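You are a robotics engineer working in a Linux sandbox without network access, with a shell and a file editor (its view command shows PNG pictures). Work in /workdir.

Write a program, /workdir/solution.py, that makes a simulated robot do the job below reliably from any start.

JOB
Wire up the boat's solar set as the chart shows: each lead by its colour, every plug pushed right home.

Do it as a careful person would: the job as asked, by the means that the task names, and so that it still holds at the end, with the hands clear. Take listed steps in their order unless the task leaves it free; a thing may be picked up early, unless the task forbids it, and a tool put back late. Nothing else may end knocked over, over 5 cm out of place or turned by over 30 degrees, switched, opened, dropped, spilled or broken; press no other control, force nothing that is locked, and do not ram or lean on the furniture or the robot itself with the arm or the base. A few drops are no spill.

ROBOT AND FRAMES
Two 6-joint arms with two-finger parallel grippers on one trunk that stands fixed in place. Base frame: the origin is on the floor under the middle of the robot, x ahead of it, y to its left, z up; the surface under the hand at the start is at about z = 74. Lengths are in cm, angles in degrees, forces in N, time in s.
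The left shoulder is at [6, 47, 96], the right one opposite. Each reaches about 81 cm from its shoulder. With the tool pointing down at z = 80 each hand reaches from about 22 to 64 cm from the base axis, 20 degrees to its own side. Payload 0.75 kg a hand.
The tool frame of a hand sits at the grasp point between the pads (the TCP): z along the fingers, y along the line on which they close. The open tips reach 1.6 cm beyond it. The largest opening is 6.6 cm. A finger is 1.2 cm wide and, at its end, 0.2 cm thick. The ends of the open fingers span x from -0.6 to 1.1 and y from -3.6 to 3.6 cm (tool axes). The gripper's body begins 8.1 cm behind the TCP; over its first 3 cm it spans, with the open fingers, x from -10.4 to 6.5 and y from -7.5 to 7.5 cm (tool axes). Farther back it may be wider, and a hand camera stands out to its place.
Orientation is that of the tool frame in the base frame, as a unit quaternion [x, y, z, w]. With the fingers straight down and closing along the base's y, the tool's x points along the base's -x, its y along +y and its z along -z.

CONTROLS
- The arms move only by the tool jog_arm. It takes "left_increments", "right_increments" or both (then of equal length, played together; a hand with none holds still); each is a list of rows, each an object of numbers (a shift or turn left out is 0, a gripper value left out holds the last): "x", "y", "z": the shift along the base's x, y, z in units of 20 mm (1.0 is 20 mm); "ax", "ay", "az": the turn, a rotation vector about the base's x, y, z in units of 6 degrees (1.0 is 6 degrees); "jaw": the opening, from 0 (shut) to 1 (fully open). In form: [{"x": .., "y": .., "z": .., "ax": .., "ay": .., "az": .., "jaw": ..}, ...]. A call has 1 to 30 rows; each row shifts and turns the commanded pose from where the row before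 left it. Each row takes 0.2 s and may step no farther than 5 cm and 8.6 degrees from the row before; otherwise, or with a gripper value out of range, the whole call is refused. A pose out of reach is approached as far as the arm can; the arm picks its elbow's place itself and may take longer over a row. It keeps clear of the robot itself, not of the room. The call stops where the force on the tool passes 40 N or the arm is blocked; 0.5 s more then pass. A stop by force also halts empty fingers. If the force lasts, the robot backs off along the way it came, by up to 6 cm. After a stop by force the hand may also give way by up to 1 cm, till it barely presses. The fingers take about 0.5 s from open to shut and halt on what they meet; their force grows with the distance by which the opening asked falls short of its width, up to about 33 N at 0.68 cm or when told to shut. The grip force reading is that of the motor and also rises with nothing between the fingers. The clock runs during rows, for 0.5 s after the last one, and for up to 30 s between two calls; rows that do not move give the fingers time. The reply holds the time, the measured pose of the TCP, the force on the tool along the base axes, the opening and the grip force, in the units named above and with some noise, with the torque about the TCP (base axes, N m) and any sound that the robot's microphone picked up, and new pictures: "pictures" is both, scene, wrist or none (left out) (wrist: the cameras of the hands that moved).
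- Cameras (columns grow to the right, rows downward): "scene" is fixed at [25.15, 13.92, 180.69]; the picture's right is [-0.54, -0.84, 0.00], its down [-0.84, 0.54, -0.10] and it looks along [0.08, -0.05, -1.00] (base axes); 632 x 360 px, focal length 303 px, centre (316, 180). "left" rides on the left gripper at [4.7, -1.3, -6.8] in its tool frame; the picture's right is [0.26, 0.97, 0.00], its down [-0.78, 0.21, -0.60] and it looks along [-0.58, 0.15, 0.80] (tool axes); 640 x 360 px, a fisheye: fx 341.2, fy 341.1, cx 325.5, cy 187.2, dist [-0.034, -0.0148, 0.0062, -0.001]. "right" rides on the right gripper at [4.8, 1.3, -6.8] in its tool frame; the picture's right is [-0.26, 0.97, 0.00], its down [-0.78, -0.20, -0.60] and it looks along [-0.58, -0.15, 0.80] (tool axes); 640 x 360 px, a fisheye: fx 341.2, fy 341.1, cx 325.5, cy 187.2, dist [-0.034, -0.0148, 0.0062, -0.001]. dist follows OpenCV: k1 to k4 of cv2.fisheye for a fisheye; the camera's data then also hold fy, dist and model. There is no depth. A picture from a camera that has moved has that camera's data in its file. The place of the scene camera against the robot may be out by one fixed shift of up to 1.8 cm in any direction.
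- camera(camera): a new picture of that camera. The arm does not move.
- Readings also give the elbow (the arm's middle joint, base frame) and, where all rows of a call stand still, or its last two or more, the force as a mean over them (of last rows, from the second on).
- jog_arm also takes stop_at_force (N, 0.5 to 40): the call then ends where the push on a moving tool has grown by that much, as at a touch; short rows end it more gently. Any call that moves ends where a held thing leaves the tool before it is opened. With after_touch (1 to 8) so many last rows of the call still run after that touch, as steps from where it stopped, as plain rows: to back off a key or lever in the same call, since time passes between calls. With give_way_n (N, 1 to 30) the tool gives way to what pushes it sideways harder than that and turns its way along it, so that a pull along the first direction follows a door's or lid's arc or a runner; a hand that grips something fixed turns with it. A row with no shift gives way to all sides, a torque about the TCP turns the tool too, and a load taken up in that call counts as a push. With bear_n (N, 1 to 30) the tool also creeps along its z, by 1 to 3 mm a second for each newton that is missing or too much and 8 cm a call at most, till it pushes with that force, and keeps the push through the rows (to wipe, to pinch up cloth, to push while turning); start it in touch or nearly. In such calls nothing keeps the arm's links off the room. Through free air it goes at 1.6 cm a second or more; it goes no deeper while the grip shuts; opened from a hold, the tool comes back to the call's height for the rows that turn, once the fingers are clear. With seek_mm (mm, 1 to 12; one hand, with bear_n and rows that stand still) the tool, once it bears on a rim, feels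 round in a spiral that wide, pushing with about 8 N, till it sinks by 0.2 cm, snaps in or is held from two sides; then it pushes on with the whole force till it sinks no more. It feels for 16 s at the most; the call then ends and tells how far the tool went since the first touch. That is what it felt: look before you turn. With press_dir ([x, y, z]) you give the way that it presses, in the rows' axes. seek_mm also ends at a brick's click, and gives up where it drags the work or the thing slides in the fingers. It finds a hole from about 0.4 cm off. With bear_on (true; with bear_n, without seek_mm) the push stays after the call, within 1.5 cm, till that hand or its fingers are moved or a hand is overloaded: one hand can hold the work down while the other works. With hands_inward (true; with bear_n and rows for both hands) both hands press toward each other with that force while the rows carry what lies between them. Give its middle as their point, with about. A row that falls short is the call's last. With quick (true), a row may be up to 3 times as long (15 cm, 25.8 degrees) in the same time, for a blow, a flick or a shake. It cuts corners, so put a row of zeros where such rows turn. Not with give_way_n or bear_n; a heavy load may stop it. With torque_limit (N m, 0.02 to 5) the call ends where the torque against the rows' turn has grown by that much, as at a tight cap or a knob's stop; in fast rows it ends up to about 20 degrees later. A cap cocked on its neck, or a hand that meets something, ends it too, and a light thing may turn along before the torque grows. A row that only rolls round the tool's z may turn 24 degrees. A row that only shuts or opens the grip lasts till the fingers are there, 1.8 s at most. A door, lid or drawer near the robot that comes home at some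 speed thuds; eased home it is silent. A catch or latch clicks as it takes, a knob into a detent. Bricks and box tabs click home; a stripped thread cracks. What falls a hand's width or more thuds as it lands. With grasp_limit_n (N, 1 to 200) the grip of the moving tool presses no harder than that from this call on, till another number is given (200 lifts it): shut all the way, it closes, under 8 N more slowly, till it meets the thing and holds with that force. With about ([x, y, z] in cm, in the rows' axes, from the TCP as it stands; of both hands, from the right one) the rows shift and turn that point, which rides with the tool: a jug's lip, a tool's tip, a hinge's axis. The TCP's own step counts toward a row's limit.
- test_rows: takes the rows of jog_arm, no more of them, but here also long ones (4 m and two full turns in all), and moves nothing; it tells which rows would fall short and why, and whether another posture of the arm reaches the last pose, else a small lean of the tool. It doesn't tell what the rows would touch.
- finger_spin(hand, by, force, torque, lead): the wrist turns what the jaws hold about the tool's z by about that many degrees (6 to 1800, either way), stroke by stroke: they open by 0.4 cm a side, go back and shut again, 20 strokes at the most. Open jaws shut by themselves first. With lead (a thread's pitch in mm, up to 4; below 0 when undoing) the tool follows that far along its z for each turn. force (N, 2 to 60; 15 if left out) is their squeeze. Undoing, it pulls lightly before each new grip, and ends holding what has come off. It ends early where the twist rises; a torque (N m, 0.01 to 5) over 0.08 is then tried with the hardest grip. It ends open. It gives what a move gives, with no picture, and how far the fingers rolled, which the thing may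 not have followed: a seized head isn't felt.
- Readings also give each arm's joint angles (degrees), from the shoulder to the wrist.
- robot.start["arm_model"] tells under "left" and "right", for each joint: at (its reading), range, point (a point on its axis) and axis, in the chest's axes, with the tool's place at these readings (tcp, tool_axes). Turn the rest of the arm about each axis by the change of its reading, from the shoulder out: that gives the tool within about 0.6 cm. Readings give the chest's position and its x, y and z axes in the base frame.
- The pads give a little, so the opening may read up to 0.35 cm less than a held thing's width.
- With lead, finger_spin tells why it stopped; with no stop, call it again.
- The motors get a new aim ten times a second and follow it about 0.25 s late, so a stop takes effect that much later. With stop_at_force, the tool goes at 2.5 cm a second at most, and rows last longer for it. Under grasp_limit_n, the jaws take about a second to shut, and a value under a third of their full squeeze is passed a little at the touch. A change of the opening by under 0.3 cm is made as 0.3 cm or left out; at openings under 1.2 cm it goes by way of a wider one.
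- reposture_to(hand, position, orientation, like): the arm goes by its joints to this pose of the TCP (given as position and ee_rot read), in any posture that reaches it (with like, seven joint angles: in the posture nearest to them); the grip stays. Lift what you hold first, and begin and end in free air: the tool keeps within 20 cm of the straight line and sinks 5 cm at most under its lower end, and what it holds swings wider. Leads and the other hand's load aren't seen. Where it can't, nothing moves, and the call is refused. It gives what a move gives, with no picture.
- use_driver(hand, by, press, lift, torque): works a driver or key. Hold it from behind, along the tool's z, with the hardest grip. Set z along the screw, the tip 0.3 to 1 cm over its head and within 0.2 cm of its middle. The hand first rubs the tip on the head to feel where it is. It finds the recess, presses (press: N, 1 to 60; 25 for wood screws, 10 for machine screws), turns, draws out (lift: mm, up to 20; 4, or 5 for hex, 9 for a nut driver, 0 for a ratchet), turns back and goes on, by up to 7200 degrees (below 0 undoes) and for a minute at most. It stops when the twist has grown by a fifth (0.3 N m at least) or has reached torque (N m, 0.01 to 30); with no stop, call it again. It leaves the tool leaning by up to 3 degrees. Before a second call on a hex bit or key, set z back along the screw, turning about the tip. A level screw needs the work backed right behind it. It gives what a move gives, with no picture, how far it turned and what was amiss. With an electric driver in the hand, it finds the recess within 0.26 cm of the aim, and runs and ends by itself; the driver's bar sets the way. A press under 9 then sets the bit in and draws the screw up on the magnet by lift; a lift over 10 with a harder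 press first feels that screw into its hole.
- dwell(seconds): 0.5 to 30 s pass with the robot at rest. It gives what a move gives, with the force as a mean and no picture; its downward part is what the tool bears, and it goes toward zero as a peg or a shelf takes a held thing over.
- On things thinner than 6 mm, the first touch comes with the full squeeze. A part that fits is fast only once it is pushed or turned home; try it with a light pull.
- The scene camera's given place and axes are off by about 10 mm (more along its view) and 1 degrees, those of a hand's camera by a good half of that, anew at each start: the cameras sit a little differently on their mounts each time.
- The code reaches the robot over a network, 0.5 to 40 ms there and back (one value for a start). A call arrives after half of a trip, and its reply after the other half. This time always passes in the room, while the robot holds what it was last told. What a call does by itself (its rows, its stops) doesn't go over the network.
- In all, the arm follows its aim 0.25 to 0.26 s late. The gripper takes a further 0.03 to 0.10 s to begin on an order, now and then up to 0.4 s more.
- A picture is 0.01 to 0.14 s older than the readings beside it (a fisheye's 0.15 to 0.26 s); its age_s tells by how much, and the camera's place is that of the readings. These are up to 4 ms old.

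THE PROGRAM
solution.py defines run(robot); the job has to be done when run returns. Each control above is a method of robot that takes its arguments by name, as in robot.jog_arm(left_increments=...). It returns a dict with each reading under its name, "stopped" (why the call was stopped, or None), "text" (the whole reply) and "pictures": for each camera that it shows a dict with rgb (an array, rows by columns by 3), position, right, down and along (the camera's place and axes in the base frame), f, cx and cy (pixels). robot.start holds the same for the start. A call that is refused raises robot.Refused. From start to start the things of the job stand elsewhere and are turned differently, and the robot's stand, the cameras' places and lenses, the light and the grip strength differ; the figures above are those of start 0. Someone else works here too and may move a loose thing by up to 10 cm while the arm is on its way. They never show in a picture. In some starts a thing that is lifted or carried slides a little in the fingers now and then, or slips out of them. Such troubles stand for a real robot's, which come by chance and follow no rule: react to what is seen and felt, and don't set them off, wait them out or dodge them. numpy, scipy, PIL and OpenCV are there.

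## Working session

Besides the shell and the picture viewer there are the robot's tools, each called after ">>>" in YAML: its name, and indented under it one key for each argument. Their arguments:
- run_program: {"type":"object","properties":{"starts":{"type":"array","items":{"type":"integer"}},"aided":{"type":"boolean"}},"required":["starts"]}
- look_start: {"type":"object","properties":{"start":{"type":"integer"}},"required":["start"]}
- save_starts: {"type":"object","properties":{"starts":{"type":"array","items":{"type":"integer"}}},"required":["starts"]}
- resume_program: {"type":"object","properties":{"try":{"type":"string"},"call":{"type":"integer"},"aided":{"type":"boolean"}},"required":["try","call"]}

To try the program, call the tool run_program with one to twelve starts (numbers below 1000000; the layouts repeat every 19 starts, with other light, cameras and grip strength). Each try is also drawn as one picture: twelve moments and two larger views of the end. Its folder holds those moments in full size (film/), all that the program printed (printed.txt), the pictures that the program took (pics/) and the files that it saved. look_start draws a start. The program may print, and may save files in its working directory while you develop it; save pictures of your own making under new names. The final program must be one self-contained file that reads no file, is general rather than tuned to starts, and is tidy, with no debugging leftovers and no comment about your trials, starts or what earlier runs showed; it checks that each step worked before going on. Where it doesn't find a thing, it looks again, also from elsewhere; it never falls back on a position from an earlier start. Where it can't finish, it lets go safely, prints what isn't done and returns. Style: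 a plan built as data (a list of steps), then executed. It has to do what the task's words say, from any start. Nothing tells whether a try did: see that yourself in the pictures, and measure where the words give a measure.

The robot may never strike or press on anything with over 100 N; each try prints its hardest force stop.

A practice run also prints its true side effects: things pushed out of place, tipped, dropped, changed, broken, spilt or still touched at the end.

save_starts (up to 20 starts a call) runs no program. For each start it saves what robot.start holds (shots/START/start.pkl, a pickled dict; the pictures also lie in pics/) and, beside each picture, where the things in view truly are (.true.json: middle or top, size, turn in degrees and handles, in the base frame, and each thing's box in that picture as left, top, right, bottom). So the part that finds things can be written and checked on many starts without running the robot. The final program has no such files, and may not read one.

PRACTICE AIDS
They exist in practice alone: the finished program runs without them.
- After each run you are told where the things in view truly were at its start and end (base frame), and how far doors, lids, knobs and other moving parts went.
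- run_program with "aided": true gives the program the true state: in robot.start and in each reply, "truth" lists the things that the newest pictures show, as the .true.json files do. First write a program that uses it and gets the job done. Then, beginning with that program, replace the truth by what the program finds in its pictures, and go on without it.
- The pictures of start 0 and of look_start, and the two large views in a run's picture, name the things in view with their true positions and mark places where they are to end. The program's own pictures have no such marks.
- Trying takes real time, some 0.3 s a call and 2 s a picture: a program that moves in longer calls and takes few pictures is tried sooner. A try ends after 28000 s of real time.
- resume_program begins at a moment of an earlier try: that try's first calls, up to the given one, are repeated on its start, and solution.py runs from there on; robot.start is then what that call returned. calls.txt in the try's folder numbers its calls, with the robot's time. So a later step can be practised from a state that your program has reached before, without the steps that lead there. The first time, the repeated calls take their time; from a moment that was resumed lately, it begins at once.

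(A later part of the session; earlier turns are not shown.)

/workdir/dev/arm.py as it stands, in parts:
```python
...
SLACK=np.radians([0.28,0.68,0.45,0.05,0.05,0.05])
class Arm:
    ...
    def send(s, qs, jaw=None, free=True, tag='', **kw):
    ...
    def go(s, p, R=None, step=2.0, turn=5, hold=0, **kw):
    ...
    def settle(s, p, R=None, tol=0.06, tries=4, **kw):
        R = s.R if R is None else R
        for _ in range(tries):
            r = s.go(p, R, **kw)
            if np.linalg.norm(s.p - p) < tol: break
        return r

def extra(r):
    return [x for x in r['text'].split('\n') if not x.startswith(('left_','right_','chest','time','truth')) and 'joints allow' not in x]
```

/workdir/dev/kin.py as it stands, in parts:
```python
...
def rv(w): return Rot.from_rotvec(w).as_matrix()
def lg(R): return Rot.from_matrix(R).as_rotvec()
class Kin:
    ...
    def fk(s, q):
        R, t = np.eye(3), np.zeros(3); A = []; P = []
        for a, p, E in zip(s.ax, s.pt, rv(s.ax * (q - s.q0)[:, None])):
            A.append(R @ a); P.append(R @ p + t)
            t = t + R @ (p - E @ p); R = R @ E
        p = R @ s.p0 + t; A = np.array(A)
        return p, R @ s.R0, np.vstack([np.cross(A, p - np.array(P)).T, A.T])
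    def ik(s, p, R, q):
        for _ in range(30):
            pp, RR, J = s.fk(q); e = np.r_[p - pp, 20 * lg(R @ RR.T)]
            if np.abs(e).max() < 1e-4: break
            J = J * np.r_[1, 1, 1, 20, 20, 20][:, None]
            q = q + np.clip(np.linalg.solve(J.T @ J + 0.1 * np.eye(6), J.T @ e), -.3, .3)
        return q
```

```bash
cd /workdir; d=$(ls -d runs/* | tail -1); head -c 3000 $d/printed.txt
```

```text
dict_keys(['stopped', 'text', 'time', 'left_position', 'left_ee_rot', 'left_force', 'left_torque', 'left_opening', 'left_grip_force', 'left_joint angles', 'left_elbow', 'right_position', 'right_ee_rot', 'right_force', 'right_torque', 'right_opening', 'right_grip_force', 'right_joint angles', 'right_elbow', "left joints allow a turn about the tool's z of", 'chest position', 'chest axes', 'truth', 'pictures', 'arm_model'])
TRIAL 0 0
   plug [45.4, 12.9, 78.3] 0.0 94
 t=20.4 err [-0.16 -0.07  0.53] [-0.8 -0.3 -0.2] f [-3.7  4.1  1.9] [-0.02 -0.02 -0.01] op 1.41 33.2 None
 t=21.1 err [-0.05  0.07 -0.02] [ 0.2 -0.   0.3] f [-3.3  3.3  1. ] [-0.04  0.   -0.05] op 1.41 33.2 None
   plug [47.0, 13.1, 78.5] 0.0 90
 t=22.0 err [-0.03 -0.16 -0.01] [ 0.1  0.3 -0.1] f [-3.3  4.6  0.9] [ 0.    0.   -0.03] op 1.41 33.2 None
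 t=22.7 err [-0.14  0.04 -0.21] [ 0.1  0.3 -0.2] f [ 3.3 -4.4 -2.8] [0.04 0.01 0.09] op 1.41 32.9 None
   plug [46.8, 13.1, 78.3] 0.0 90
SEEK 28.2 [ 1.66 -0.09  0.26] [-0.8  0.7  0.9] [-0.09 -0.05 -0.04] stopped in row 1 (left hand): it sank and bears again, or is held from two sides; the commanded pose is now the measured one ['the left tool went since the first touch: [0.76, 0.0, -0.03]', 'heard: snap', 'stopped in row 1 (left hand): it sank and bears again, or is held from two sides; the commanded pose is now the measured one']
   plug [48.5, 13.0, 78.5] 0.0 89
 t=30.0 err [-0.01  0.15 -0.22] [ 0.   0.2 -0.2] f [ 3.8 -4.5 -2.7] [ 0.05  0.06 -0.02] op 1.39 32.6 None
['heard: pop']
TRIAL 0.2 0
   plug [45.4, 13.1, 78.3] -1.0 89
 t=30.7 err [ 0.   -0.04  0.13] [-0.3 -0.2  0.3] f [-3.   4.3  1.5] [-0.05  0.04 -0.02] op 1.39 33.2 None
 t=31.4 err [ 0.07  0.04 -0.06] [0.  0.  0.4] f [-3.6  2.9  1. ] [-0.05 -0.02  0.02] op 1.39 32.9 None
   plug [47.1, 13.3, 78.4] 0.0 90
 t=32.3 err [-0.12 -0.06 -0.11] [ 0.2  0.  -0.2] f [ 3.5 -4.1 -1.1] [ 0.01 -0.02 -0.06] op 1.39 32.7 None
 t=33.0 err [-0.06 -0.12 -0.02] [-0.1 -0.1 -0.2] f [-1.  -0.3 -2.6] [-0.06 -0.02  0.04] op 1.39 33.1 None
   plug [46.9, 13.1, 78.5] 0.0 90
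SEEK 50.5 [ 0.68 -0.55  0.37] [-10.2  -2.7  -2.9] [-0.06  0.03 -0.12] None ['the left tool went since the first touch: [0.03, -0.18, -0.41]']
   plug [47.6, 12.5, 78.9] -3.0 90
 t=52.3 err [2.66 2.4  0.92] [-0.3 -1.4  3.1] f [ 4.1 -4.4 -3.2] [0.03 0.05 0.  ] op 1.39 33.1 None
[]
TRIAL 0 -0.2
   plug [47.2, 14.9, 79.8] 0.0 92
 t=53.2 err [-0.09  0.15  0.15] [-0.1 -0.4  0.2] f [-3.8  3.6  0.9] [-0.05 -0.05  0.05] op 1.39 32.6 None
 t=54.0 err [-0.02 -0.04 -0.04] [ 0.  -0.   0.2] f [-4.3  3.8  1.1] [0.02 0.   0.03] op 1.39 32.9 None
   plug [47.0, 12.9, 78.2] 0.0 89
 t=54.7 err [ 0.01  0.12 -0.26] [ 0.2  0.7 -0.4] f [ 4.  -3.5 -1.6] [0.03 0.06 0.  ] op 1.39 33.2 None
 t=55.4 err [-0.02  0.   -0.04] [ 0.2 -0.3  0.2] f [ 3.8 -4.1 -3.1] [-0.05  0.02 -0.05] op 1.39 32.7 None
   plug [47.0, 13.0, 78.3] 0.0 91
SEEK 70.3 [1.05 0.07 0.6 ] [-1.7  2.2  1.4] [-0.03 -0.04  0.  ] stopped in row 1 (left hand): it sank and bears again, or is held from two
```

```bash
cd /workdir; cat > solution.py <<'EOF'
import sys, os, pickle
sys.path.insert(0, '/workdir/dev')
from arm import *
STIFF = np.degrees([1.5, 4.6, 3.6, 1.0, 2.5, 0.3])
def run(robot):
    log = []
    L = Arm(robot, 'left', log)
    def plug():
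        r = robot.camera(camera='left'); log.append(dict(tag='look', side='left', r=r, last=L.r))
        t = min([t for t in r['truth'] if t['name'] == 'red plug'], key=lambda t: np.linalg.norm(np.array(t['centre']) - L.p))
        print('   plug', t['centre'], t['yaw'] + 90, t['tilt'])
        return np.array(t['centre']), t['yaw'] + 90, t['tilt'] - 90
    S = np.array([49.97, 10.2 + 2.8, 78.48])
    E = rv(np.radians([0.5, 0.4, 3.4])); ax = E[:, 0]
    for dy, dz in [(0, 0), (0.15, 0), (0, -0.15), (-0.15, 0), (0, 0.15), (0.25, 0), (0, -0.25)]:
        print('TRIAL', dy, dz)
        c, yaw, tilt = plug()
        D = rv(np.radians([0, tilt, -yaw])); R = D @ L.R
        L.settle(L.p + E @ (S + [-4.8, 0, 0] - (L.p + D @ (c - L.p))), R, tol=0.1, tries=2)
        c, yaw, tilt = plug()
        p = L.p + E @ (S + [-2.5, dy, dz] - c)
        for d in (-1.4, -0.9, -0.5, -0.2): L.go(p + ax * d, R)
        plug(); F = 0; f0 = L.f.copy(); last = -0.2
        for k in range(14):
            d = (L.p - p) @ ax
            if k and d - last < 0.12: F += 4
            if F > 26: break
            last = d
            q = L.K.ik(p + ax * (d + 0.25), R, L.q); pp, _, J = L.K.fk(q)
            w = np.r_[ax * F, np.cross(R @ [0, 0, 1.0], ax * F)] / 100
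            v = np.linalg.solve(J, np.r_[ax, 0, 0, 0])
            r = L.send([q + L.bias + np.sign(v) * SLACK + J.T @ w / STIFF] * 2, free=False, tag='push')
            print('  F', F, (E.T @ (L.p - p)).round(2), np.degrees(lg(L.R @ R.T)).round(1), (L.f - f0).round(1), L.t, extra(r))
            if 'snap' in r['text']: break
        plug()
        L.play = np.sign(v) * SLACK
        r = L.go(L.p - ax * 3, R, step=0.5); print(extra(r))
    pickle.dump(log, open('log.pkl', 'wb'))
EOF
```

```text
(no output)
```

>>> resume_program:
  try: "runs/006_start0"
  call: 20
  aided: true

```text
start 0: the program crashed; ended at 48 s after 41 calls; force stops 0; side effects: board red lead b is still touched; picture: runs/008_start0/film.png
truly, at the start (base frame, cm): yellow lead middle [26.1, 40.9, 74.3]; yellow plug middle [38.1, 40.8, 74.7], turned -108.0 degrees; yellow plug middle [35.9, 34.0, 74.7], turned -108.0 degrees; red lead middle [31.8, 22.5, 74.3]; red plug middle [42.2, 28.5, 74.7], turned -77.0 degrees; red plug middle [43.8, 21.5, 74.7], turned -77.0 degrees; green lead middle [30.8, 1.1, 74.4]; green plug middle [42.0, 6.2, 74.7], turned -82.0 degrees; green plug middle [42.3, -1.0, 74.7], turned -82.0 degrees; blue lead middle [29.3, -10.9, 74.5]; blue plug middle [39.8, -6.0, 74.7], turned -84.0 degrees; blue plug middle [41.4, -12.9, 74.7], turned -83.0 degrees; grey lead middle [24.9, -25.9, 74.3]; grey plug middle [36.6, -20.4, 74.7], turned -81.0 degrees; grey plug middle [37.8, -27.5, 74.7], turned -81.0 degrees
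truly, at the end (base frame, cm): yellow lead middle [26.1, 40.9, 74.3]; yellow plug middle [38.1, 40.8, 74.7], turned -108.0 degrees; yellow plug middle [35.9, 34.0, 74.7], turned -108.0 degrees; red lead middle [34.5, 17.9, 75.2]; red plug middle [42.3, 28.4, 74.7], turned -64.0 degrees; red plug middle [48.5, 13.0, 78.5], turned -91.0 degrees; green lead middle [30.8, 1.1, 74.4]; green plug middle [42.0, 6.2, 74.7], turned -82.0 degrees; green plug middle [42.3, -1.0, 74.7], turned -82.0 degrees; blue lead middle [29.3, -10.9, 74.5]; blue plug middle [39.8, -6.0, 74.7], turned -84.0 degrees; blue plug middle [41.4, -12.9, 74.7], turned -83.0 degrees; grey lead middle [24.9, -25.9, 74.3]; grey plug middle [36.6, -20.4, 74.7], turned -81.0 degrees; grey plug middle [37.8, -27.5, 74.7], turned -81.0 degrees; wiring chart middle [80.1, 15.0, 87.3], turned -86.0 degrees
 snap']
   plug [48.5, 13.0, 78.5] 0.0 90
 t=35.0 err [ 0.02 -0.   -0.2 ] [-0.1  0.1 -0.4] f [ 3.8 -5.5 -2.1] [0.04 0.01 0.01] op 1.39 33.0 None
['heard: pop']
TRIAL 0.15 0
   plug [45.5, 12.8, 78.3] -1.0 89
 t=35.8 err [-0.   -0.03  0.09] [-0.1 -0.1  0.1] f [ 4.2 -4.2 -2.9] [ 0.04  0.06 -0.01] op 1.39 33.4 None
   plug [45.2, 12.9, 78.5] 0.0 90
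 t=36.5 err [0.08 0.07 0.19] [-0.3 -0.2  0.6] f [-3.8  2.9  1.1] [-0.07 -0.06  0.  ] op 1.39 33.0 None
 t=37.2 err [-0.13 -0.05 -0.07] [ 0.2  0.1 -0.2] f [-3.7  3.4  1. ] [-0.05 -0.04 -0.01] op 1.39 32.8 None
 t=38.0 err [ 0.09  0.02 -0.01] [ 0.2  0.1 -0.2] f [-4.2  3.8  1.4] [-0.06 -0.04 -0.03] op 1.39 32.8 None
 t=38.7 err [-0.14 -0.03 -0.05] [-0.   0.2 -0.1] f [-3.3  3.   0.3] [ 0.03 -0.01  0.05] op 1.39 32.9 None
   plug [47.1, 13.3, 78.5] -1.0 90
  F 0 [-0.06  0.02  0.02] [ 0.1 -0.1 -0.1] [-0.7  0.4  0.9] [-0.07 -0.01 -0.01] []
  F 0 [ 0.12 -0.06  0.05] [-0.  -0.1  0. ] [-1.9 -0.2  0.8] [-0.03 -0.07 -0.03] []
  F 0 [ 0.08 -0.32 -0.01] [-0.   0.  -0.1] [-0.9  0.2 -0.1] [-0.01  0.04  0.06] []
  F 4 [ 0.23 -0.32 -0.02] [-0.2 -0.1 -0.2] [-0.9 -2.7 -1.2] [ 0.05  0.09 -0.04] []
  F 4 [ 0.27 -0.3  -0.02] [-0.2 -0.1 -0.2] [-5.4  1.1  0.5] [-0.04  0.03 -0.02] []
  F 8 [ 0.34 -0.33 -0.03] [-0.  -0.2 -0.6] [-7.  -2.  -0.8] [0.05 0.12 0.03] []
  F 12 [ 0.5  -0.33 -0.04] [-0.1 -0.3 -0.8] [-8.8 -3.  -1.5] [ 0.08  0.17 -0.04] []
  F 12 [ 0.56 -0.34 -0.06] [-0.  -0.3 -0.8] [-14.2   0.5   0.7] [-0.06  0.01 -0.05] []
  F 16 [ 0.63 -0.34 -0.08] [-0.  -0.1 -0.7] [-16.5   0.6   0.1] [ 0.    0.06 -0.12] []
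  F 20 [ 1.   -0.36 -0.05] [-0.2 -0.4 -0.9] [-14.8  -4.5  -4.8] [-0.07  0.21 -0.16] ['heard: snap']
   plug [48.5, 13.0, 78.5] -1.0 90
Traceback (most recent call last):
  File "solution.py", line 37, in run
    r = L.go(L.p - ax * 3, R, step=0.5); print(extra(r))
  File "/workdir/dev/arm.py", line 39, in go
    r = s.send(qs + qs[-1:] * hold, **kw)
  File "/workdir/dev/arm.py", line 25, in send
    r = s.robot.jog_arm(**{s.side + '_increments': rows}, **kw); s.read(r)
Refused: row 1 steps farther than a row can; nothing moved
```

```bash
cd /workdir; d=$(ls -d runs/* | tail -1); cut -c1-130 $d/printed.txt | sed 's/ op .*//' | head -125
```

```text
TRIAL 0 0
   plug [45.4, 12.9, 78.3] 0.0 94
 t=20.3 err [-0.29 -0.12 -0.  ] [ 0.2 -0.  -0.2] f [-1.9  2.4  0.3] [-0.02  0.   -0.01]
 t=21.0 err [-0.08 -0.1   0.13] [0.  0.1 0.1] f [-2.4  1.8 -0.5] [-0.04 -0.04  0.  ]
   plug [45.2, 13.0, 78.6] 0.0 90
 t=21.8 err [0.1  0.03 0.43] [-0.3 -0.3 -0. ] f [-3.6  4.3  0.9] [-0.01 -0.02 -0.02]
 t=22.5 err [ 0.    0.08 -0.  ] [-0.5  0.1  0.1] f [-3.5  3.1  1.8] [-0.05 -0.07  0.01]
 t=23.3 err [-0.03 -0.05 -0.05] [ 0.3  0.1 -0. ] f [-3.2  3.2  2.7] [-0.01  0.04  0.06]
 t=24.1 err [ 0.01  0.02 -0.07] [ 0.1 -0.  -0. ] f [-3.1  2.9  0.9] [ 0.04 -0.02  0.  ]
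   plug [47.2, 13.1, 78.5] 0.0 90
  F 0 [-0.06 -0.   -0.01] [-0.1 -0.  -0.2] [-0.3  1.1 -0.2] [-0.01 -0.03  0.02] []
  F 0 [ 0.1  -0.09 -0.01] [ 0.   0.1 -0.2] [-0.5  1.   0.3] [-0.02 -0.04 -0.01] []
  F 0 [ 0.14 -0.09 -0.01] [ 0.   0.1 -0.2] [-1.8  0.5  0.8] [ 0.   -0.04 -0.01] []
  F 4 [ 0.27 -0.12 -0.02] [0.1 0.1 0.1] [-4.7  1.4  0. ] [-0.04 -0.04  0.  ] []
  F 4 [ 0.32 -0.13 -0.02] [ 0.   0.1 -0.1] [-5.9  1.4  0.1] [-0.02 -0.05  0.01] []
  F 8 [ 0.46 -0.13 -0.01] [-0.2  0.2 -0.3] [-7.8 -1.2 -1. ] [0.11 0.16 0.03] []
  F 8 [ 0.48 -0.13 -0.02] [-0.2  0.2 -0.3] [-8.5 -1.5 -0.2] [0.09 0.14 0.  ] []
  F 12 [ 0.6  -0.13 -0.06] [-0.1  0.1 -0.4] [-11.8  -0.4   1.1] [0.06 0.2  0.05] []
  F 12 [ 0.62 -0.13 -0.06] [-0.2  0.1 -0.3] [-14.4   0.1   0.7] [-0.01  0.13  0.06] []
  F 16 [ 1.06 -0.16 -0.04] [-0.1 -0.  -0.2] [-14.1  -1.9  -2.1] [-0.06  0.16  0.  ] ['heard: snap']
   plug [48.5, 13.0, 78.5] 0.0 90
 t=35.0 err [ 0.02 -0.   -0.2 ] [-0.1  0.1 -0.4] f [ 3.8 -5.5 -2.1] [0.04 0.01 0.01]
['heard: pop']
TRIAL 0.15 0
   plug [45.5, 12.8, 78.3] -1.0 89
 t=35.8 err [-0.   -0.03  0.09] [-0.1 -0.1  0.1] f [ 4.2 -4.2 -2.9] [ 0.04  0.06 -0.01]
   plug [45.2, 12.9, 78.5] 0.0 90
 t=36.5 err [0.08 0.07 0.19] [-0.3 -0.2  0.6] f [-3.8  2.9  1.1] [-0.07 -0.06  0.  ]
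 t=37.2 err [-0.13 -0.05 -0.07] [ 0.2  0.1 -0.2] f [-3.7  3.4  1. ] [-0.05 -0.04 -0.01]
 t=38.0 err [ 0.09  0.02 -0.01] [ 0.2  0.1 -0.2] f [-4.2  3.8  1.4] [-0.06 -0.04 -0.03]
 t=38.7 err [-0.14 -0.03 -0.05] [-0.   0.2 -0.1] f [-3.3  3.   0.3] [ 0.03 -0.01  0.05]
   plug [47.1, 13.3, 78.5] -1.0 90
  F 0 [-0.06  0.02  0.02] [ 0.1 -0.1 -0.1] [-0.7  0.4  0.9] [-0.07 -0.01 -0.01] []
  F 0 [ 0.12 -0.06  0.05] [-0.  -0.1  0. ] [-1.9 -0.2  0.8] [-0.03 -0.07 -0.03] []
  F 0 [ 0.08 -0.32 -0.01] [-0.   0.  -0.1] [-0.9  0.2 -0.1] [-0.01  0.04  0.06] []
  F 4 [ 0.23 -0.32 -0.02] [-0.2 -0.1 -0.2] [-0.9 -2.7 -1.2] [ 0.05  0.09 -0.04] []
  F 4 [ 0.27 -0.3  -0.02] [-0.2 -0.1 -0.2] [-5.4  1.1  0.5] [-0.04  0.03 -0.02] []
  F 8 [ 0.34 -0.33 -0.03] [-0.  -0.2 -0.6] [-7.  -2.  -0.8] [0.05 0.12 0.03] []
  F 12 [ 0.5  -0.33 -0.04] [-0.1 -0.3 -0.8] [-8.8 -3.  -1.5] [ 0.08  0.17 -0.04] []
  F 12 [ 0.56 -0.34 -0.06] [-0.  -0.3 -0.8] [-14.2   0.5   0.7] [-0.06  0.01 -0.05] []
  F 16 [ 0.63 -0.34 -0.08] [-0.  -0.1 -0.7] [-16.5   0.6   0.1] [ 0.    0.06 -0.12] []
  F 20 [ 1.   -0.36 -0.05] [-0.2 -0.4 -0.9] [-14.8  -4.5  -4.8] [-0.07  0.21 -0.16] ['heard: snap']
   plug [48.5, 13.0, 78.5] -1.0 90
Traceback (most recent call last):
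  File "solution.py", line 37, in run
    r = L.go(L.p - ax * 3, R, step=0.5); print(extra(r))
  File "/workdir/dev/arm.py", line 39, in go
    r = s.send(qs + qs[-1:] * hold, **kw)
  File "/workdir/dev/arm.py", line 25, in send
    r = s.robot.jog_arm(**{s.side + '_increments': rows}, **kw); s.read(r)
Refused: row 1 steps farther than a row can; nothing moved
```

```bash
cd /workdir; ls; ls dev runs; for f in kin arm cam plugfit; do echo "=== $f"; cat dev/$f.py; done
```

```text
dev
pics
runs
shots
solution.py
start0
v
dev:
__pycache__
arm.py
ba.py
base.py
cam.py
faces.py
fric.py
fric2.py
kin.py
mont.py
ortho.py
plugfit.py
pluggeo.py
pluggeo2.py
rings0.py
sfm.py
stiff.py
top.py

runs:
002_start3
003_start0
004_start0
004_start9
005_start0
006_start0
007_start0
008_start0
=== kin
import numpy as np
from scipy.spatial.transform import Rotation as Rot
def rv(w): return Rot.from_rotvec(w).as_matrix()
def lg(R): return Rot.from_matrix(R).as_rotvec()
class Kin:
    def __init__(s, start, side):
        m = start['arm_model'][side]; u = [0, 1, 3, 4, 5, 6]; s.u = u
        o = np.array(start['chest position'], float)
        s.q0 = np.radians(m['at'])[u]; s.lim = np.radians(m['range'])[u]
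        s.pt = np.array(m['point'])[u] + o; s.ax = np.array(m['axis'])[u]; s.ax /= np.linalg.norm(s.ax, axis=1)[:, None]
        s.p0 = np.array(m['tcp']) + o; s.R0 = Rot.from_matrix(np.array(m['tool_axes']).T).as_matrix()
    def fk(s, q):
        R, t = np.eye(3), np.zeros(3); A = []; P = []
        for a, p, E in zip(s.ax, s.pt, rv(s.ax * (q - s.q0)[:, None])):
            A.append(R @ a); P.append(R @ p + t)
            t = t + R @ (p - E @ p); R = R @ E
        p = R @ s.p0 + t; A = np.array(A)
        return p, R @ s.R0, np.vstack([np.cross(A, p - np.array(P)).T, A.T])
    def ik(s, p, R, q):
        for _ in range(30):
            pp, RR, J = s.fk(q); e = np.r_[p - pp, 20 * lg(R @ RR.T)]
            if np.abs(e).max() < 1e-4: break
            J = J * np.r_[1, 1, 1, 20, 20, 20][:, None]
            q = q + np.clip(np.linalg.solve(J.T @ J + 0.1 * np.eye(6), J.T @ e), -.3, .3)
        return q
=== arm
from kin import *
import time,pickle
np.set_printoptions(suppress=True,linewidth=200)
def tool_rot(yaw, pitch, roll=0.0):
    return Rot.from_euler('ZXY', [yaw, roll, -pitch], degrees=True).as_matrix() @ np.diag([-1.0, 1.0, -1.0])
SLACK=np.radians([0.28,0.68,0.45,0.05,0.05,0.05])
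class Arm:
    def __init__(s, robot, side, log):
        s.robot, s.side, s.log = robot, side, log
        s.K = Kin(robot.start if 'arm_model' in robot.start else pickle.load(open('/workdir/shots/0/start.pkl','rb')), side); s.read(robot.start)
        s.qc = s.q.copy(); s.play = np.zeros(6); s.bias = np.zeros(6)
    def read(s, r):
        s.r = r; g = lambda k: r[s.side + '_' + k]
        s.p = np.array(g('position'), float); s.R = Rot.from_quat(g('ee_rot')).as_matrix()
        s.f = np.array(g('force'), float); s.t = np.array(g('torque'), float)
        s.q = s.K.ik(s.p, s.R, np.radians(g('joint angles'))[s.K.u])
    def send(s, qs, jaw=None, free=True, tag='', **kw):
        rows = []; p0, R0, _ = s.K.fk(s.qc)
        for q in qs:
            p, R, _ = s.K.fk(q)
            row = dict(zip(('x', 'y', 'z', 'ax', 'ay', 'az'), map(float, np.r_[(p - p0) / 2, np.degrees(lg(R @ R0.T)) / 6])))
            if jaw is not None: row['jaw'] = jaw
            rows.append(row); p0, R0 = p, R
        s.qc = qs[-1]
        r = s.robot.jog_arm(**{s.side + '_increments': rows}, **kw); s.read(r)
        if r['stopped']: s.qc = s.q + s.bias; s.play[:] = 0
        elif free: s.bias = s.qc - s.q - s.play
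        s.log.append(dict(tag=tag, side=s.side, r=r, qc=s.qc.copy(), q=s.q.copy(), bias=s.bias.copy()))
        return r
    def go(s, p, R=None, step=2.0, turn=5, hold=0, **kw):
        R = s.R if R is None else R
        d = np.array(p, float) - s.p; w = lg(R @ s.R.T)
        n = int(max(1, np.ceil(np.linalg.norm(d) / step), np.ceil(np.degrees(np.linalg.norm(w)) / turn)))
        q = s.q; qs = []
        for u in np.arange(1, n + 1) / n:
            qn = s.K.ik(s.p + u * d, rv(u * w) @ s.R, q)
            s.play = np.where(np.abs(qn - q) > np.radians(0.03), np.sign(qn - q) * SLACK, s.play)
            q = qn; qs.append(q + s.play + s.bias)
        r = s.send(qs + qs[-1:] * hold, **kw)
        print(kw.get('tag', ''), 't=%.1f' % r['time'], 'err', (s.p - p).round(2), np.degrees(lg(s.R @ R.T)).round(1), 'f', s.f, s.t, 'op', r[s.side + '_opening'], r[s.side + '_grip_force'], r['stopped'])
        return r
    def settle(s, p, R=None, tol=0.06, tries=4, **kw):
        R = s.R if R is None else R
        for _ in range(tries):
            r = s.go(p, R, **kw)
            if np.linalg.norm(s.p - p) < tol: break
        return r

def extra(r):
    return [x for x in r['text'].split('\n') if not x.startswith(('left_','right_','chest','time','truth')) and 'joints allow' not in x]
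=== cam
import numpy as np, cv2
from scipy.spatial.transform import Rotation as Rot
def rv(w): return Rot.from_rotvec(w).as_matrix()
class Cam:
    def __init__(s, pic):
        s.rgb = np.asarray(pic['rgb'])
        s.c = np.array(pic['position'], float)
        M = np.array([pic['right'], pic['down'], pic['along']], float).T
        u, _, vt = np.linalg.svd(M); s.R = u @ vt
        s.f = np.array([pic['f'], pic.get('fy', pic['f'])], float)
        s.pp = np.array([pic['cx'], pic['cy']], float)
        s.k = np.array(pic['dist'], float) if 'dist' in pic else None
    def pix(s, P):
        P = np.asarray(P, float)
        if s.k is None: return P[..., :2] / P[..., 2:] * s.f + s.pp
        r = np.hypot(P[..., 0], P[..., 1]) + 1e-12
        t = np.arctan2(r, P[..., 2]); t2 = t * t
        d = t * (1 + t2 * (s.k[0] + t2 * (s.k[1] + t2 * (s.k[2] + t2 * s.k[3]))))
        return P[..., :2] * (d / r)[..., None] * s.f + s.pp
    def ray(s, uv):
        m = (np.asarray(uv, float) - s.pp) / s.f
        if s.k is None:
            v = np.concatenate([m, np.ones_like(m[..., :1])], -1); return v / np.linalg.norm(v, axis=-1, keepdims=True)
        d = np.linalg.norm(m, axis=-1) + 1e-12; t = d.copy()
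        for _ in range(8):
            t2 = t * t; t = d / (1 + t2 * (s.k[0] + t2 * (s.k[1] + t2 * (s.k[2] + t2 * s.k[3]))))
        return np.concatenate([m * (np.sin(t) / d)[..., None], np.cos(t)[..., None]], -1)
    def proj(s, W): return s.pix((np.asarray(W, float) - s.c) @ s.R)
    def hit(s, uv, z):
        d = s.ray(uv) @ s.R.T
        return s.c + d * ((z - s.c[2]) / d[..., 2])[..., None]
=== plugfit
import numpy as np, cv2
from cam import *
G=dict(hl=1.49,hw=0.74,r=0.27,rl=1.0,r0=0.45,r1=0.28,pin=1.0,pr=0.275)
def unit(v): return v/np.linalg.norm(v,axis=-1,keepdims=True)
def contour(Rp,tp,G=G):
    """silhouette points and outward normals of a plug in camera frame"""
    c=-Rp.T@tp
    h=np.array([G['hl'],G['hw'],G['hw']])-G['r']
    P=[];N=[];K=[]
    for a in range(3):
        b,d=[(1,2),(0,2),(0,1)][a]
        for sb in(-1,1):
            for sd in(-1,1):
                if (sb*c[b]>h[b]+G['r'])!=(sd*c[d]>h[d]+G['r']):
                    n=14 if a==0 else 7
                    p=np.zeros((n,3));p[:,a]=np.linspace(-h[a],h[a],n);p[:,b]=sb*h[b];p[:,d]=sd*h[d]
                    nn=unit(np.cross(np.eye(3)[a],p-c)); nn*=np.sign(nn[:,b]*sb+nn[:,d]*sd)[:,None]
                    P.append(p+G['r']*nn);N.append(nn);K+= [0]*n
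    for s in(-1,1):
        u=np.linspace(0.15,0.9,7);p=np.zeros((7,3));p[:,0]=-G['hl']-u*G['rl']
        nn=s*unit(np.cross([1,0,0],p-c));P.append(p+nn*(G['r0']+(G['r1']-G['r0'])*u)[:,None]);N.append(nn);K+=[1]*7
    P=np.vstack(P);N=np.vstack(N);K=np.array(K)
    d=P-c
    # relief points in front of or behind the body
    H=h+G['r']+0.05
    t1=(-H-c)/d;t2=(H-c)/d
    inbox=np.minimum(t1,t2).max(1)<np.maximum(t1,t2).min(1)
    ax=np.zeros((12,3));ax[:,0]=-G['hl']-np.linspace(0,2.5,12)
    dist=np.linalg.norm(np.cross(unit(d)[:,None],ax-c),axis=2).min(1)
    keep=np.where(K==0,dist>0.5,~inbox)
    return P[keep]@Rp.T+tp,N[keep]@Rp.T,K[keep]
def colour(rgb,name):
    r,g,b=[rgb[...,i].astype(np.float32) for i in range(3)]
    s=r+g+b+30
    if name=='red': return (r-np.maximum(g,b)*1.4)/s
    if name=='green': return (g-np.maximum(r,b))/s*2
    if name=='blue': return (b-r)/s
    if name=='yellow': return (g-1.8*b)/s
def sample(img,uv):
    q=uv.reshape(len(uv),-1,2).astype(np.float32)
    return cv2.remap(img,q,None,cv2.INTER_LINEAR,borderMode=cv2.BORDER_REPLICATE).reshape(uv.shape[:-1]+img.shape[2:])
def edges(cam,img,feat,P,N,L,valid):
    uv=cam.pix(P); e=cam.pix(P+1e-3*N)-uv; T=np.cross(N,unit(P)); t=unit(cam.pix(P+1e-3*T)-uv)
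    n=np.stack([-t[:,1],t[:,0]],1); n*=np.sign((n*e).sum(1))[:,None]
    s=np.arange(-L,L+.01,0.5)
    q=uv[:,None]+s[None,:,None]*n[:,None]
    f=sample(feat,q); g=f[:,:-4]-f[:,4:]
    k=g.argmax(1); st=g.max(1)
    c=sample(img,q); gm=np.linalg.norm(c[:,:-4]-c[:,4:],axis=2)
    w=gm**2*(np.abs(np.arange(gm.shape[1])[None]-k[:,None])<=4)
    w=np.maximum(w-0.4*w.max(1,keepdims=True),0)
    off=(w*s[2:-2]).sum(1)/(w.sum(1)+1e-9)
    ok=(st>0.06)&(sample(valid,uv)>0.99)&(uv>3).all(1)&(uv<[636,356]).all(1)
    return uv+off[:,None]*n,ok
def fit(cam,name,Rp,tp,valid,G=G,Ls=(10,8,6,4,4,3,3)):
    img=cam.rgb.astype(np.float32);feat=colour(cam.rgb,name)
    R0,t0=Rp,tp
    for L in Ls:
        P,N,K=contour(Rp,tp,G)
        q,ok=edges(cam,img,feat,P,N,L,valid)
        if ok.sum()<25: return None
        P,N,q,K=P[ok],N[ok],q[ok],K[ok]
        r=(cam.ray(q)*N).sum(1)-(unit(P)*N).sum(1); D=np.linalg.norm(P,axis=1)
        J=np.hstack([N,np.cross(P-tp,N)])/D[:,None]*341; r=r*341
        w=1/(1+(r/(L/4))**2)
        W=np.diag([1/1.0**2]*3+[1/0.06**2]*3)*0.25
        x0=np.r_[t0-tp,Rot.from_matrix(R0@Rp.T).as_rotvec()]
        dx=np.linalg.solve(J.T@(J*w[:,None])+W,J.T@(w*r)+W@x0)
        tp=tp+dx[:3];Rp=rv(dx[3:])@Rp
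    return Rp,tp,q,np.median(np.abs(r)),ok.mean()
```

```bash
cd /workdir; cat solution.py; echo; cat dev/mont.py; cat dev/faces.py; ls shots/0 shots/0/pics; cat shots/0/pics/*scene.true.json | head -c 3000
```

```text
import sys, os, pickle
sys.path.insert(0, '/workdir/dev')
from arm import *
STIFF = np.degrees([1.5, 4.6, 3.6, 1.0, 2.5, 0.3])
def run(robot):
    log = []
    L = Arm(robot, 'left', log)
    def plug():
        r = robot.camera(camera='left'); log.append(dict(tag='look', side='left', r=r, last=L.r))
        t = min([t for t in r['truth'] if t['name'] == 'red plug'], key=lambda t: np.linalg.norm(np.array(t['centre']) - L.p))
        print('   plug', t['centre'], t['yaw'] + 90, t['tilt'])
        return np.array(t['centre']), t['yaw'] + 90, t['tilt'] - 90
    S = np.array([49.97, 10.2 + 2.8, 78.48])
    E = rv(np.radians([0.5, 0.4, 3.4])); ax = E[:, 0]
    for dy, dz in [(0, 0), (0.15, 0), (0, -0.15), (-0.15, 0), (0, 0.15), (0.25, 0), (0, -0.25)]:
        print('TRIAL', dy, dz)
        c, yaw, tilt = plug()
        D = rv(np.radians([0, tilt, -yaw])); R = D @ L.R
        L.settle(L.p + E @ (S + [-4.8, 0, 0] - (L.p + D @ (c - L.p))), R, tol=0.1, tries=2)
        c, yaw, tilt = plug()
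        p = L.p + E @ (S + [-2.5, dy, dz] - c)
        for d in (-1.4, -0.9, -0.5, -0.2): L.go(p + ax * d, R)
        plug(); F = 0; f0 = L.f.copy(); last = -0.2
        for k in range(14):
            d = (L.p - p) @ ax
            if k and d - last < 0.12: F += 4
            if F > 26: break
            last = d
            q = L.K.ik(p + ax * (d + 0.25), R, L.q); pp, _, J = L.K.fk(q)
            w = np.r_[ax * F, np.cross(R @ [0, 0, 1.0], ax * F)] / 100
            v = np.linalg.solve(J, np.r_[ax, 0, 0, 0])
            r = L.send([q + L.bias + np.sign(v) * SLACK + J.T @ w / STIFF] * 2, free=False, tag='push')
            print('  F', F, (E.T @ (L.p - p)).round(2), np.degrees(lg(L.R @ R.T)).round(1), (L.f - f0).round(1), L.t, extra(r))
            if 'snap' in r['text']: break
        plug()
        L.play = np.sign(v) * SLACK
        r = L.go(L.p - ax * 3, R, step=0.5); print(extra(r))
    pickle.dump(log, open('log.pkl', 'wb'))

import sys,cv2,numpy as np
def mont(ims, cols, out, labels=None):
    h=max(i.shape[0] for i in ims); w=max(i.shape[1] for i in ims)
    rows=(len(ims)+cols-1)//cols
    M=np.zeros((rows*h,cols*w,3),np.uint8)
    for k,i in enumerate(ims):
        i=np.ascontiguousarray(i)
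        if i.ndim==2: i=cv2.cvtColor(i,cv2.COLOR_GRAY2BGR)
        if labels: cv2.putText(i,str(labels[k]),(4,16),0,0.5,(0,255,255),1)
        M[k//cols*h:k//cols*h+i.shape[0],k%cols*w:k%cols*w+i.shape[1]]=i
    cv2.imwrite(out,M)
if __name__=='__main__':
    cols=int(sys.argv[1]); sc=float(sys.argv[2]); fs=sys.argv[3:]
    ims=[]
    for f in fs:
        im=cv2.imread(f)
        if 'scene' not in f and 'film' not in f: im=im[::-1,::-1]
        ims.append(cv2.resize(im,None,fx=sc,fy=sc,interpolation=cv2.INTER_CUBIC if sc>=1 else cv2.INTER_AREA))
    mont(ims,cols,'/workdir/v/m.png',[f.split('/')[-1] for f in fs])
import sys,pickle,numpy as np,cv2
sys.path.insert(0,'/workdir/dev')
from cam import *
import plugfit as pf
from mont import mont
def load(run):
    log=[e for e in pickle.load(open(run+'/log.pkl','rb')) if e['side'] in e['r'].get('pictures',{})]
    cams=[Cam(e['r']['pictures'][e['side']]) for e in log]
    B=pickle.load(open(run+'/ba.pkl','rb'));D=pickle.load(open(run+'/tracks.pkl','rb'))
    for c,R,C,e in zip(cams,B['Rs'],B['Cs'],log): c.R0,c.c0=c.R,c.c;c.R,c.c=R,C;c.valid=D['mask'][e['side']].astype(np.float32)
    return log,cams,B,D
if __name__=='__main__':
    out=[]
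    for run in sys.argv[1:]:
        log,cams,B,D=load(run)
        X=B['X'][:len(D['tracks'])]
        im=np.zeros((400,1800,3),np.uint8)
        for x in range(50,70,5): cv2.line(im,(0,(68-x)*20),(1800,(68-x)*20),(60,60,60),1);cv2.putText(im,str(x),(0,(68-x)*20),0,0.5,(255,255,255))
        for y in range(-40,45,5): cv2.line(im,((45-y)*20,0),((45-y)*20,400),(60,60,60),1);cv2.putText(im,str(y),((45-y)*20,390),0,0.5,(255,255,255))
        for p in X:
            if 74.5<p[2]<80.5: cv2.circle(im,(int((45-p[1])*20),int((68-p[0])*20)),1,(0,255,0),-1)
        out.append(im)
    mont(out,1,'v/m.png')
shots/0:
pics
start.pkl

shots/0/pics:
000_left.json
000_left.png
000_left.true.json
000_right.json
000_right.png
000_right.true.json
000_scene.json
000_scene.png
000_scene.true.json
{"time_s": 0.0, "things": [{"name": "yellow lead", "centre": [26.1, 40.9, 74.3], "corners": [[35.9, 41.5, 74.7], [22.9, 47.0, 74.2], [19.8, 37.7, 74.2], [33.8, 34.7, 74.7]], "top_z": 74.7, "box": [231, 212, 267, 261]}, {"name": "yellow plug", "centre": [38.1, 40.8, 74.7], "size": [1.5, 1.5, 5.0], "yaw": -108.0, "tilt": 90, "foot_top_z": [74.0, 75.5], "box": [226, 206, 233, 218]}, {"name": "yellow plug", "centre": [35.9, 34.0, 74.7], "size": [1.5, 1.5, 5.0], "yaw": -108.0, "tilt": 90, "foot_top_z": [74.0, 75.5], "box": [246, 199, 253, 212]}, {"name": "red lead", "centre": [31.8, 22.5, 74.3], "corners": [[41.6, 21.0, 74.7], [39.9, 28.0, 74.7], [26.8, 27.2, 74.2], [26.4, 17.8, 74.2]], "top_z": 74.7, "box": [258, 173, 304, 218]}, {"name": "red plug", "centre": [42.2, 28.5, 74.7], "size": [1.5, 1.5, 5.0], "yaw": -77.0, "tilt": 90, "foot_top_z": [74.0, 75.5], "box": [248, 177, 259, 188]}, {"name": "red plug", "centre": [43.8, 21.5, 74.7], "size": [1.5, 1.5, 5.0], "yaw": -77.0, "tilt": 90, "foot_top_z": [74.0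, 75.5], "box": [263, 163, 273, 173]}, {"name": "green lead", "centre": [30.8, 1.1, 74.4], "corners": [[40.0, -1.3, 74.7], [39.7, 5.9, 74.7], [24.8, 4.2, 74.2], [25.7, -3.6, 74.2]], "top_z": 74.7, "box": [311, 143, 355, 187]}, {"name": "green plug", "centre": [42.0, 6.2, 74.7], "size": [1.5, 1.5, 5.0], "yaw": -82.0, "tilt": 90, "foot_top_z": [74.0, 75.5], "box": [302, 144, 312, 155]}, {"name": "green plug", "centre": [42.3, -1.0, 74.7], "size": [1.5, 1.5, 5.0], "yaw": -82.0, "tilt": 90, "foot_top_z": [74.0, 75.5], "box": [319, 133, 328, 143]}, {"name": "blue lead", "centre": [29.3, -10.9, 74.5], "corners": [[39.1, -13.2, 74.7], [37.5, -6.3, 74.7], [23.3, -7.8, 74.8], [25.8, -16.6, 74.2]], "top_z": 74.9, "box": [343, 136, 385, 173]}, {"name": "blue plug", "centre": [39.8, -6.0, 74.7], "size": [1.5, 1.5, 5.0], "yaw": -84.0, "tilt": 90, "foot_top_z": [74.0, 75.5], "box": [334, 131, 344, 142]}, {"name": "blue plug", "centre": [41.4, -12.9, 74.7], "size": [1.5, 1.5, 5.0], "yaw": -83.0, "tilt": 90, "foot_top_z": [74.0, 75.5]}, {"name": "grey lead", "centre": [24.9, -25.9, 74.3], "corners": [[34.5, -28.0, 74.7], [33.4, -20.9, 74.7], [19.1, -22.4, 74.2], [20.8, -31.3, 74.2]], "top_z": 74.7, "box": [384, 117, 427, 161]}, {"name": "grey plug", "centre": [36.6, -20.4, 74.7], "size": [1.5, 1.5, 7.0], "yaw": -81.0, "tilt": 90, "foot_top_z": [74.0, 75.5]}, {"name": "grey plug", "centre": [37.8, -27.5, 74.7], "size": [1.5, 1.5, 7.0], "yaw": -81.0, "tilt": 90, "foot_top_z": [74.0, 75.5]}]}
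```

```bash
cd /workdir; python3 dev/mont.py 3 1 shots/{0,1,2,3,4,5,11,12,15}/pics/000_scene.png; ls runs/004_start0/pics | head -50; ls runs/007_start0/pics runs/006_start0/pics
```

```text
000_left.json
000_left.png
000_right.json
000_right.png
000_scene.json
000_scene.png
002_left.json
002_left.png
004_left.json
004_left.png
005_left.json
005_left.png
006_left.json
006_left.png
008_left.json
008_left.png
009_left.json
009_left.png
010_left.json
010_left.png
012_left.json
012_left.png
013_left.json
013_left.png
014_left.json
014_left.png
016_left.json
016_left.png
017_left.json
017_left.png
018_left.json
018_left.png
020_left.json
020_left.png
021_left.json
021_left.png
022_left.json
022_left.png
024_left.json
024_left.png
025_left.json
025_left.png
026_left.json
026_left.png
028_left.json
028_left.png
029_left.json
029_left.png
030_left.json
030_left.png
runs/006_start0/pics:
000_left.json
000_left.png
000_right.json
000_right.png
000_scene.json
000_scene.png
008_left.json
008_left.png
014_left.json
014_left.png
016_left.json
016_left.png
018_left.json
018_left.png
024_left.json
024_left.png
029_left.json
029_left.png
035_left.json
035_left.png
037_left.json
037_left.png
040_left.json
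040_left.png
044_left.json
044_left.png
047_left.json
047_left.png
050_left.json
050_left.png
054_left.json
054_left.png
057_left.json
057_left.png
060_left.json
060_left.png

runs/007_start0/pics:
025_left.json
025_left.png
028_left.json
028_left.png
031_left.json
031_left.png
034_left.json
034_left.png
036_left.json
036_left.png
039_left.json
039_left.png
042_left.json
042_left.png
045_left.json
045_left.png
047_left.json
047_left.png
050_left.json
050_left.png
053_left.json
053_left.png
056_left.json
056_left.png
```

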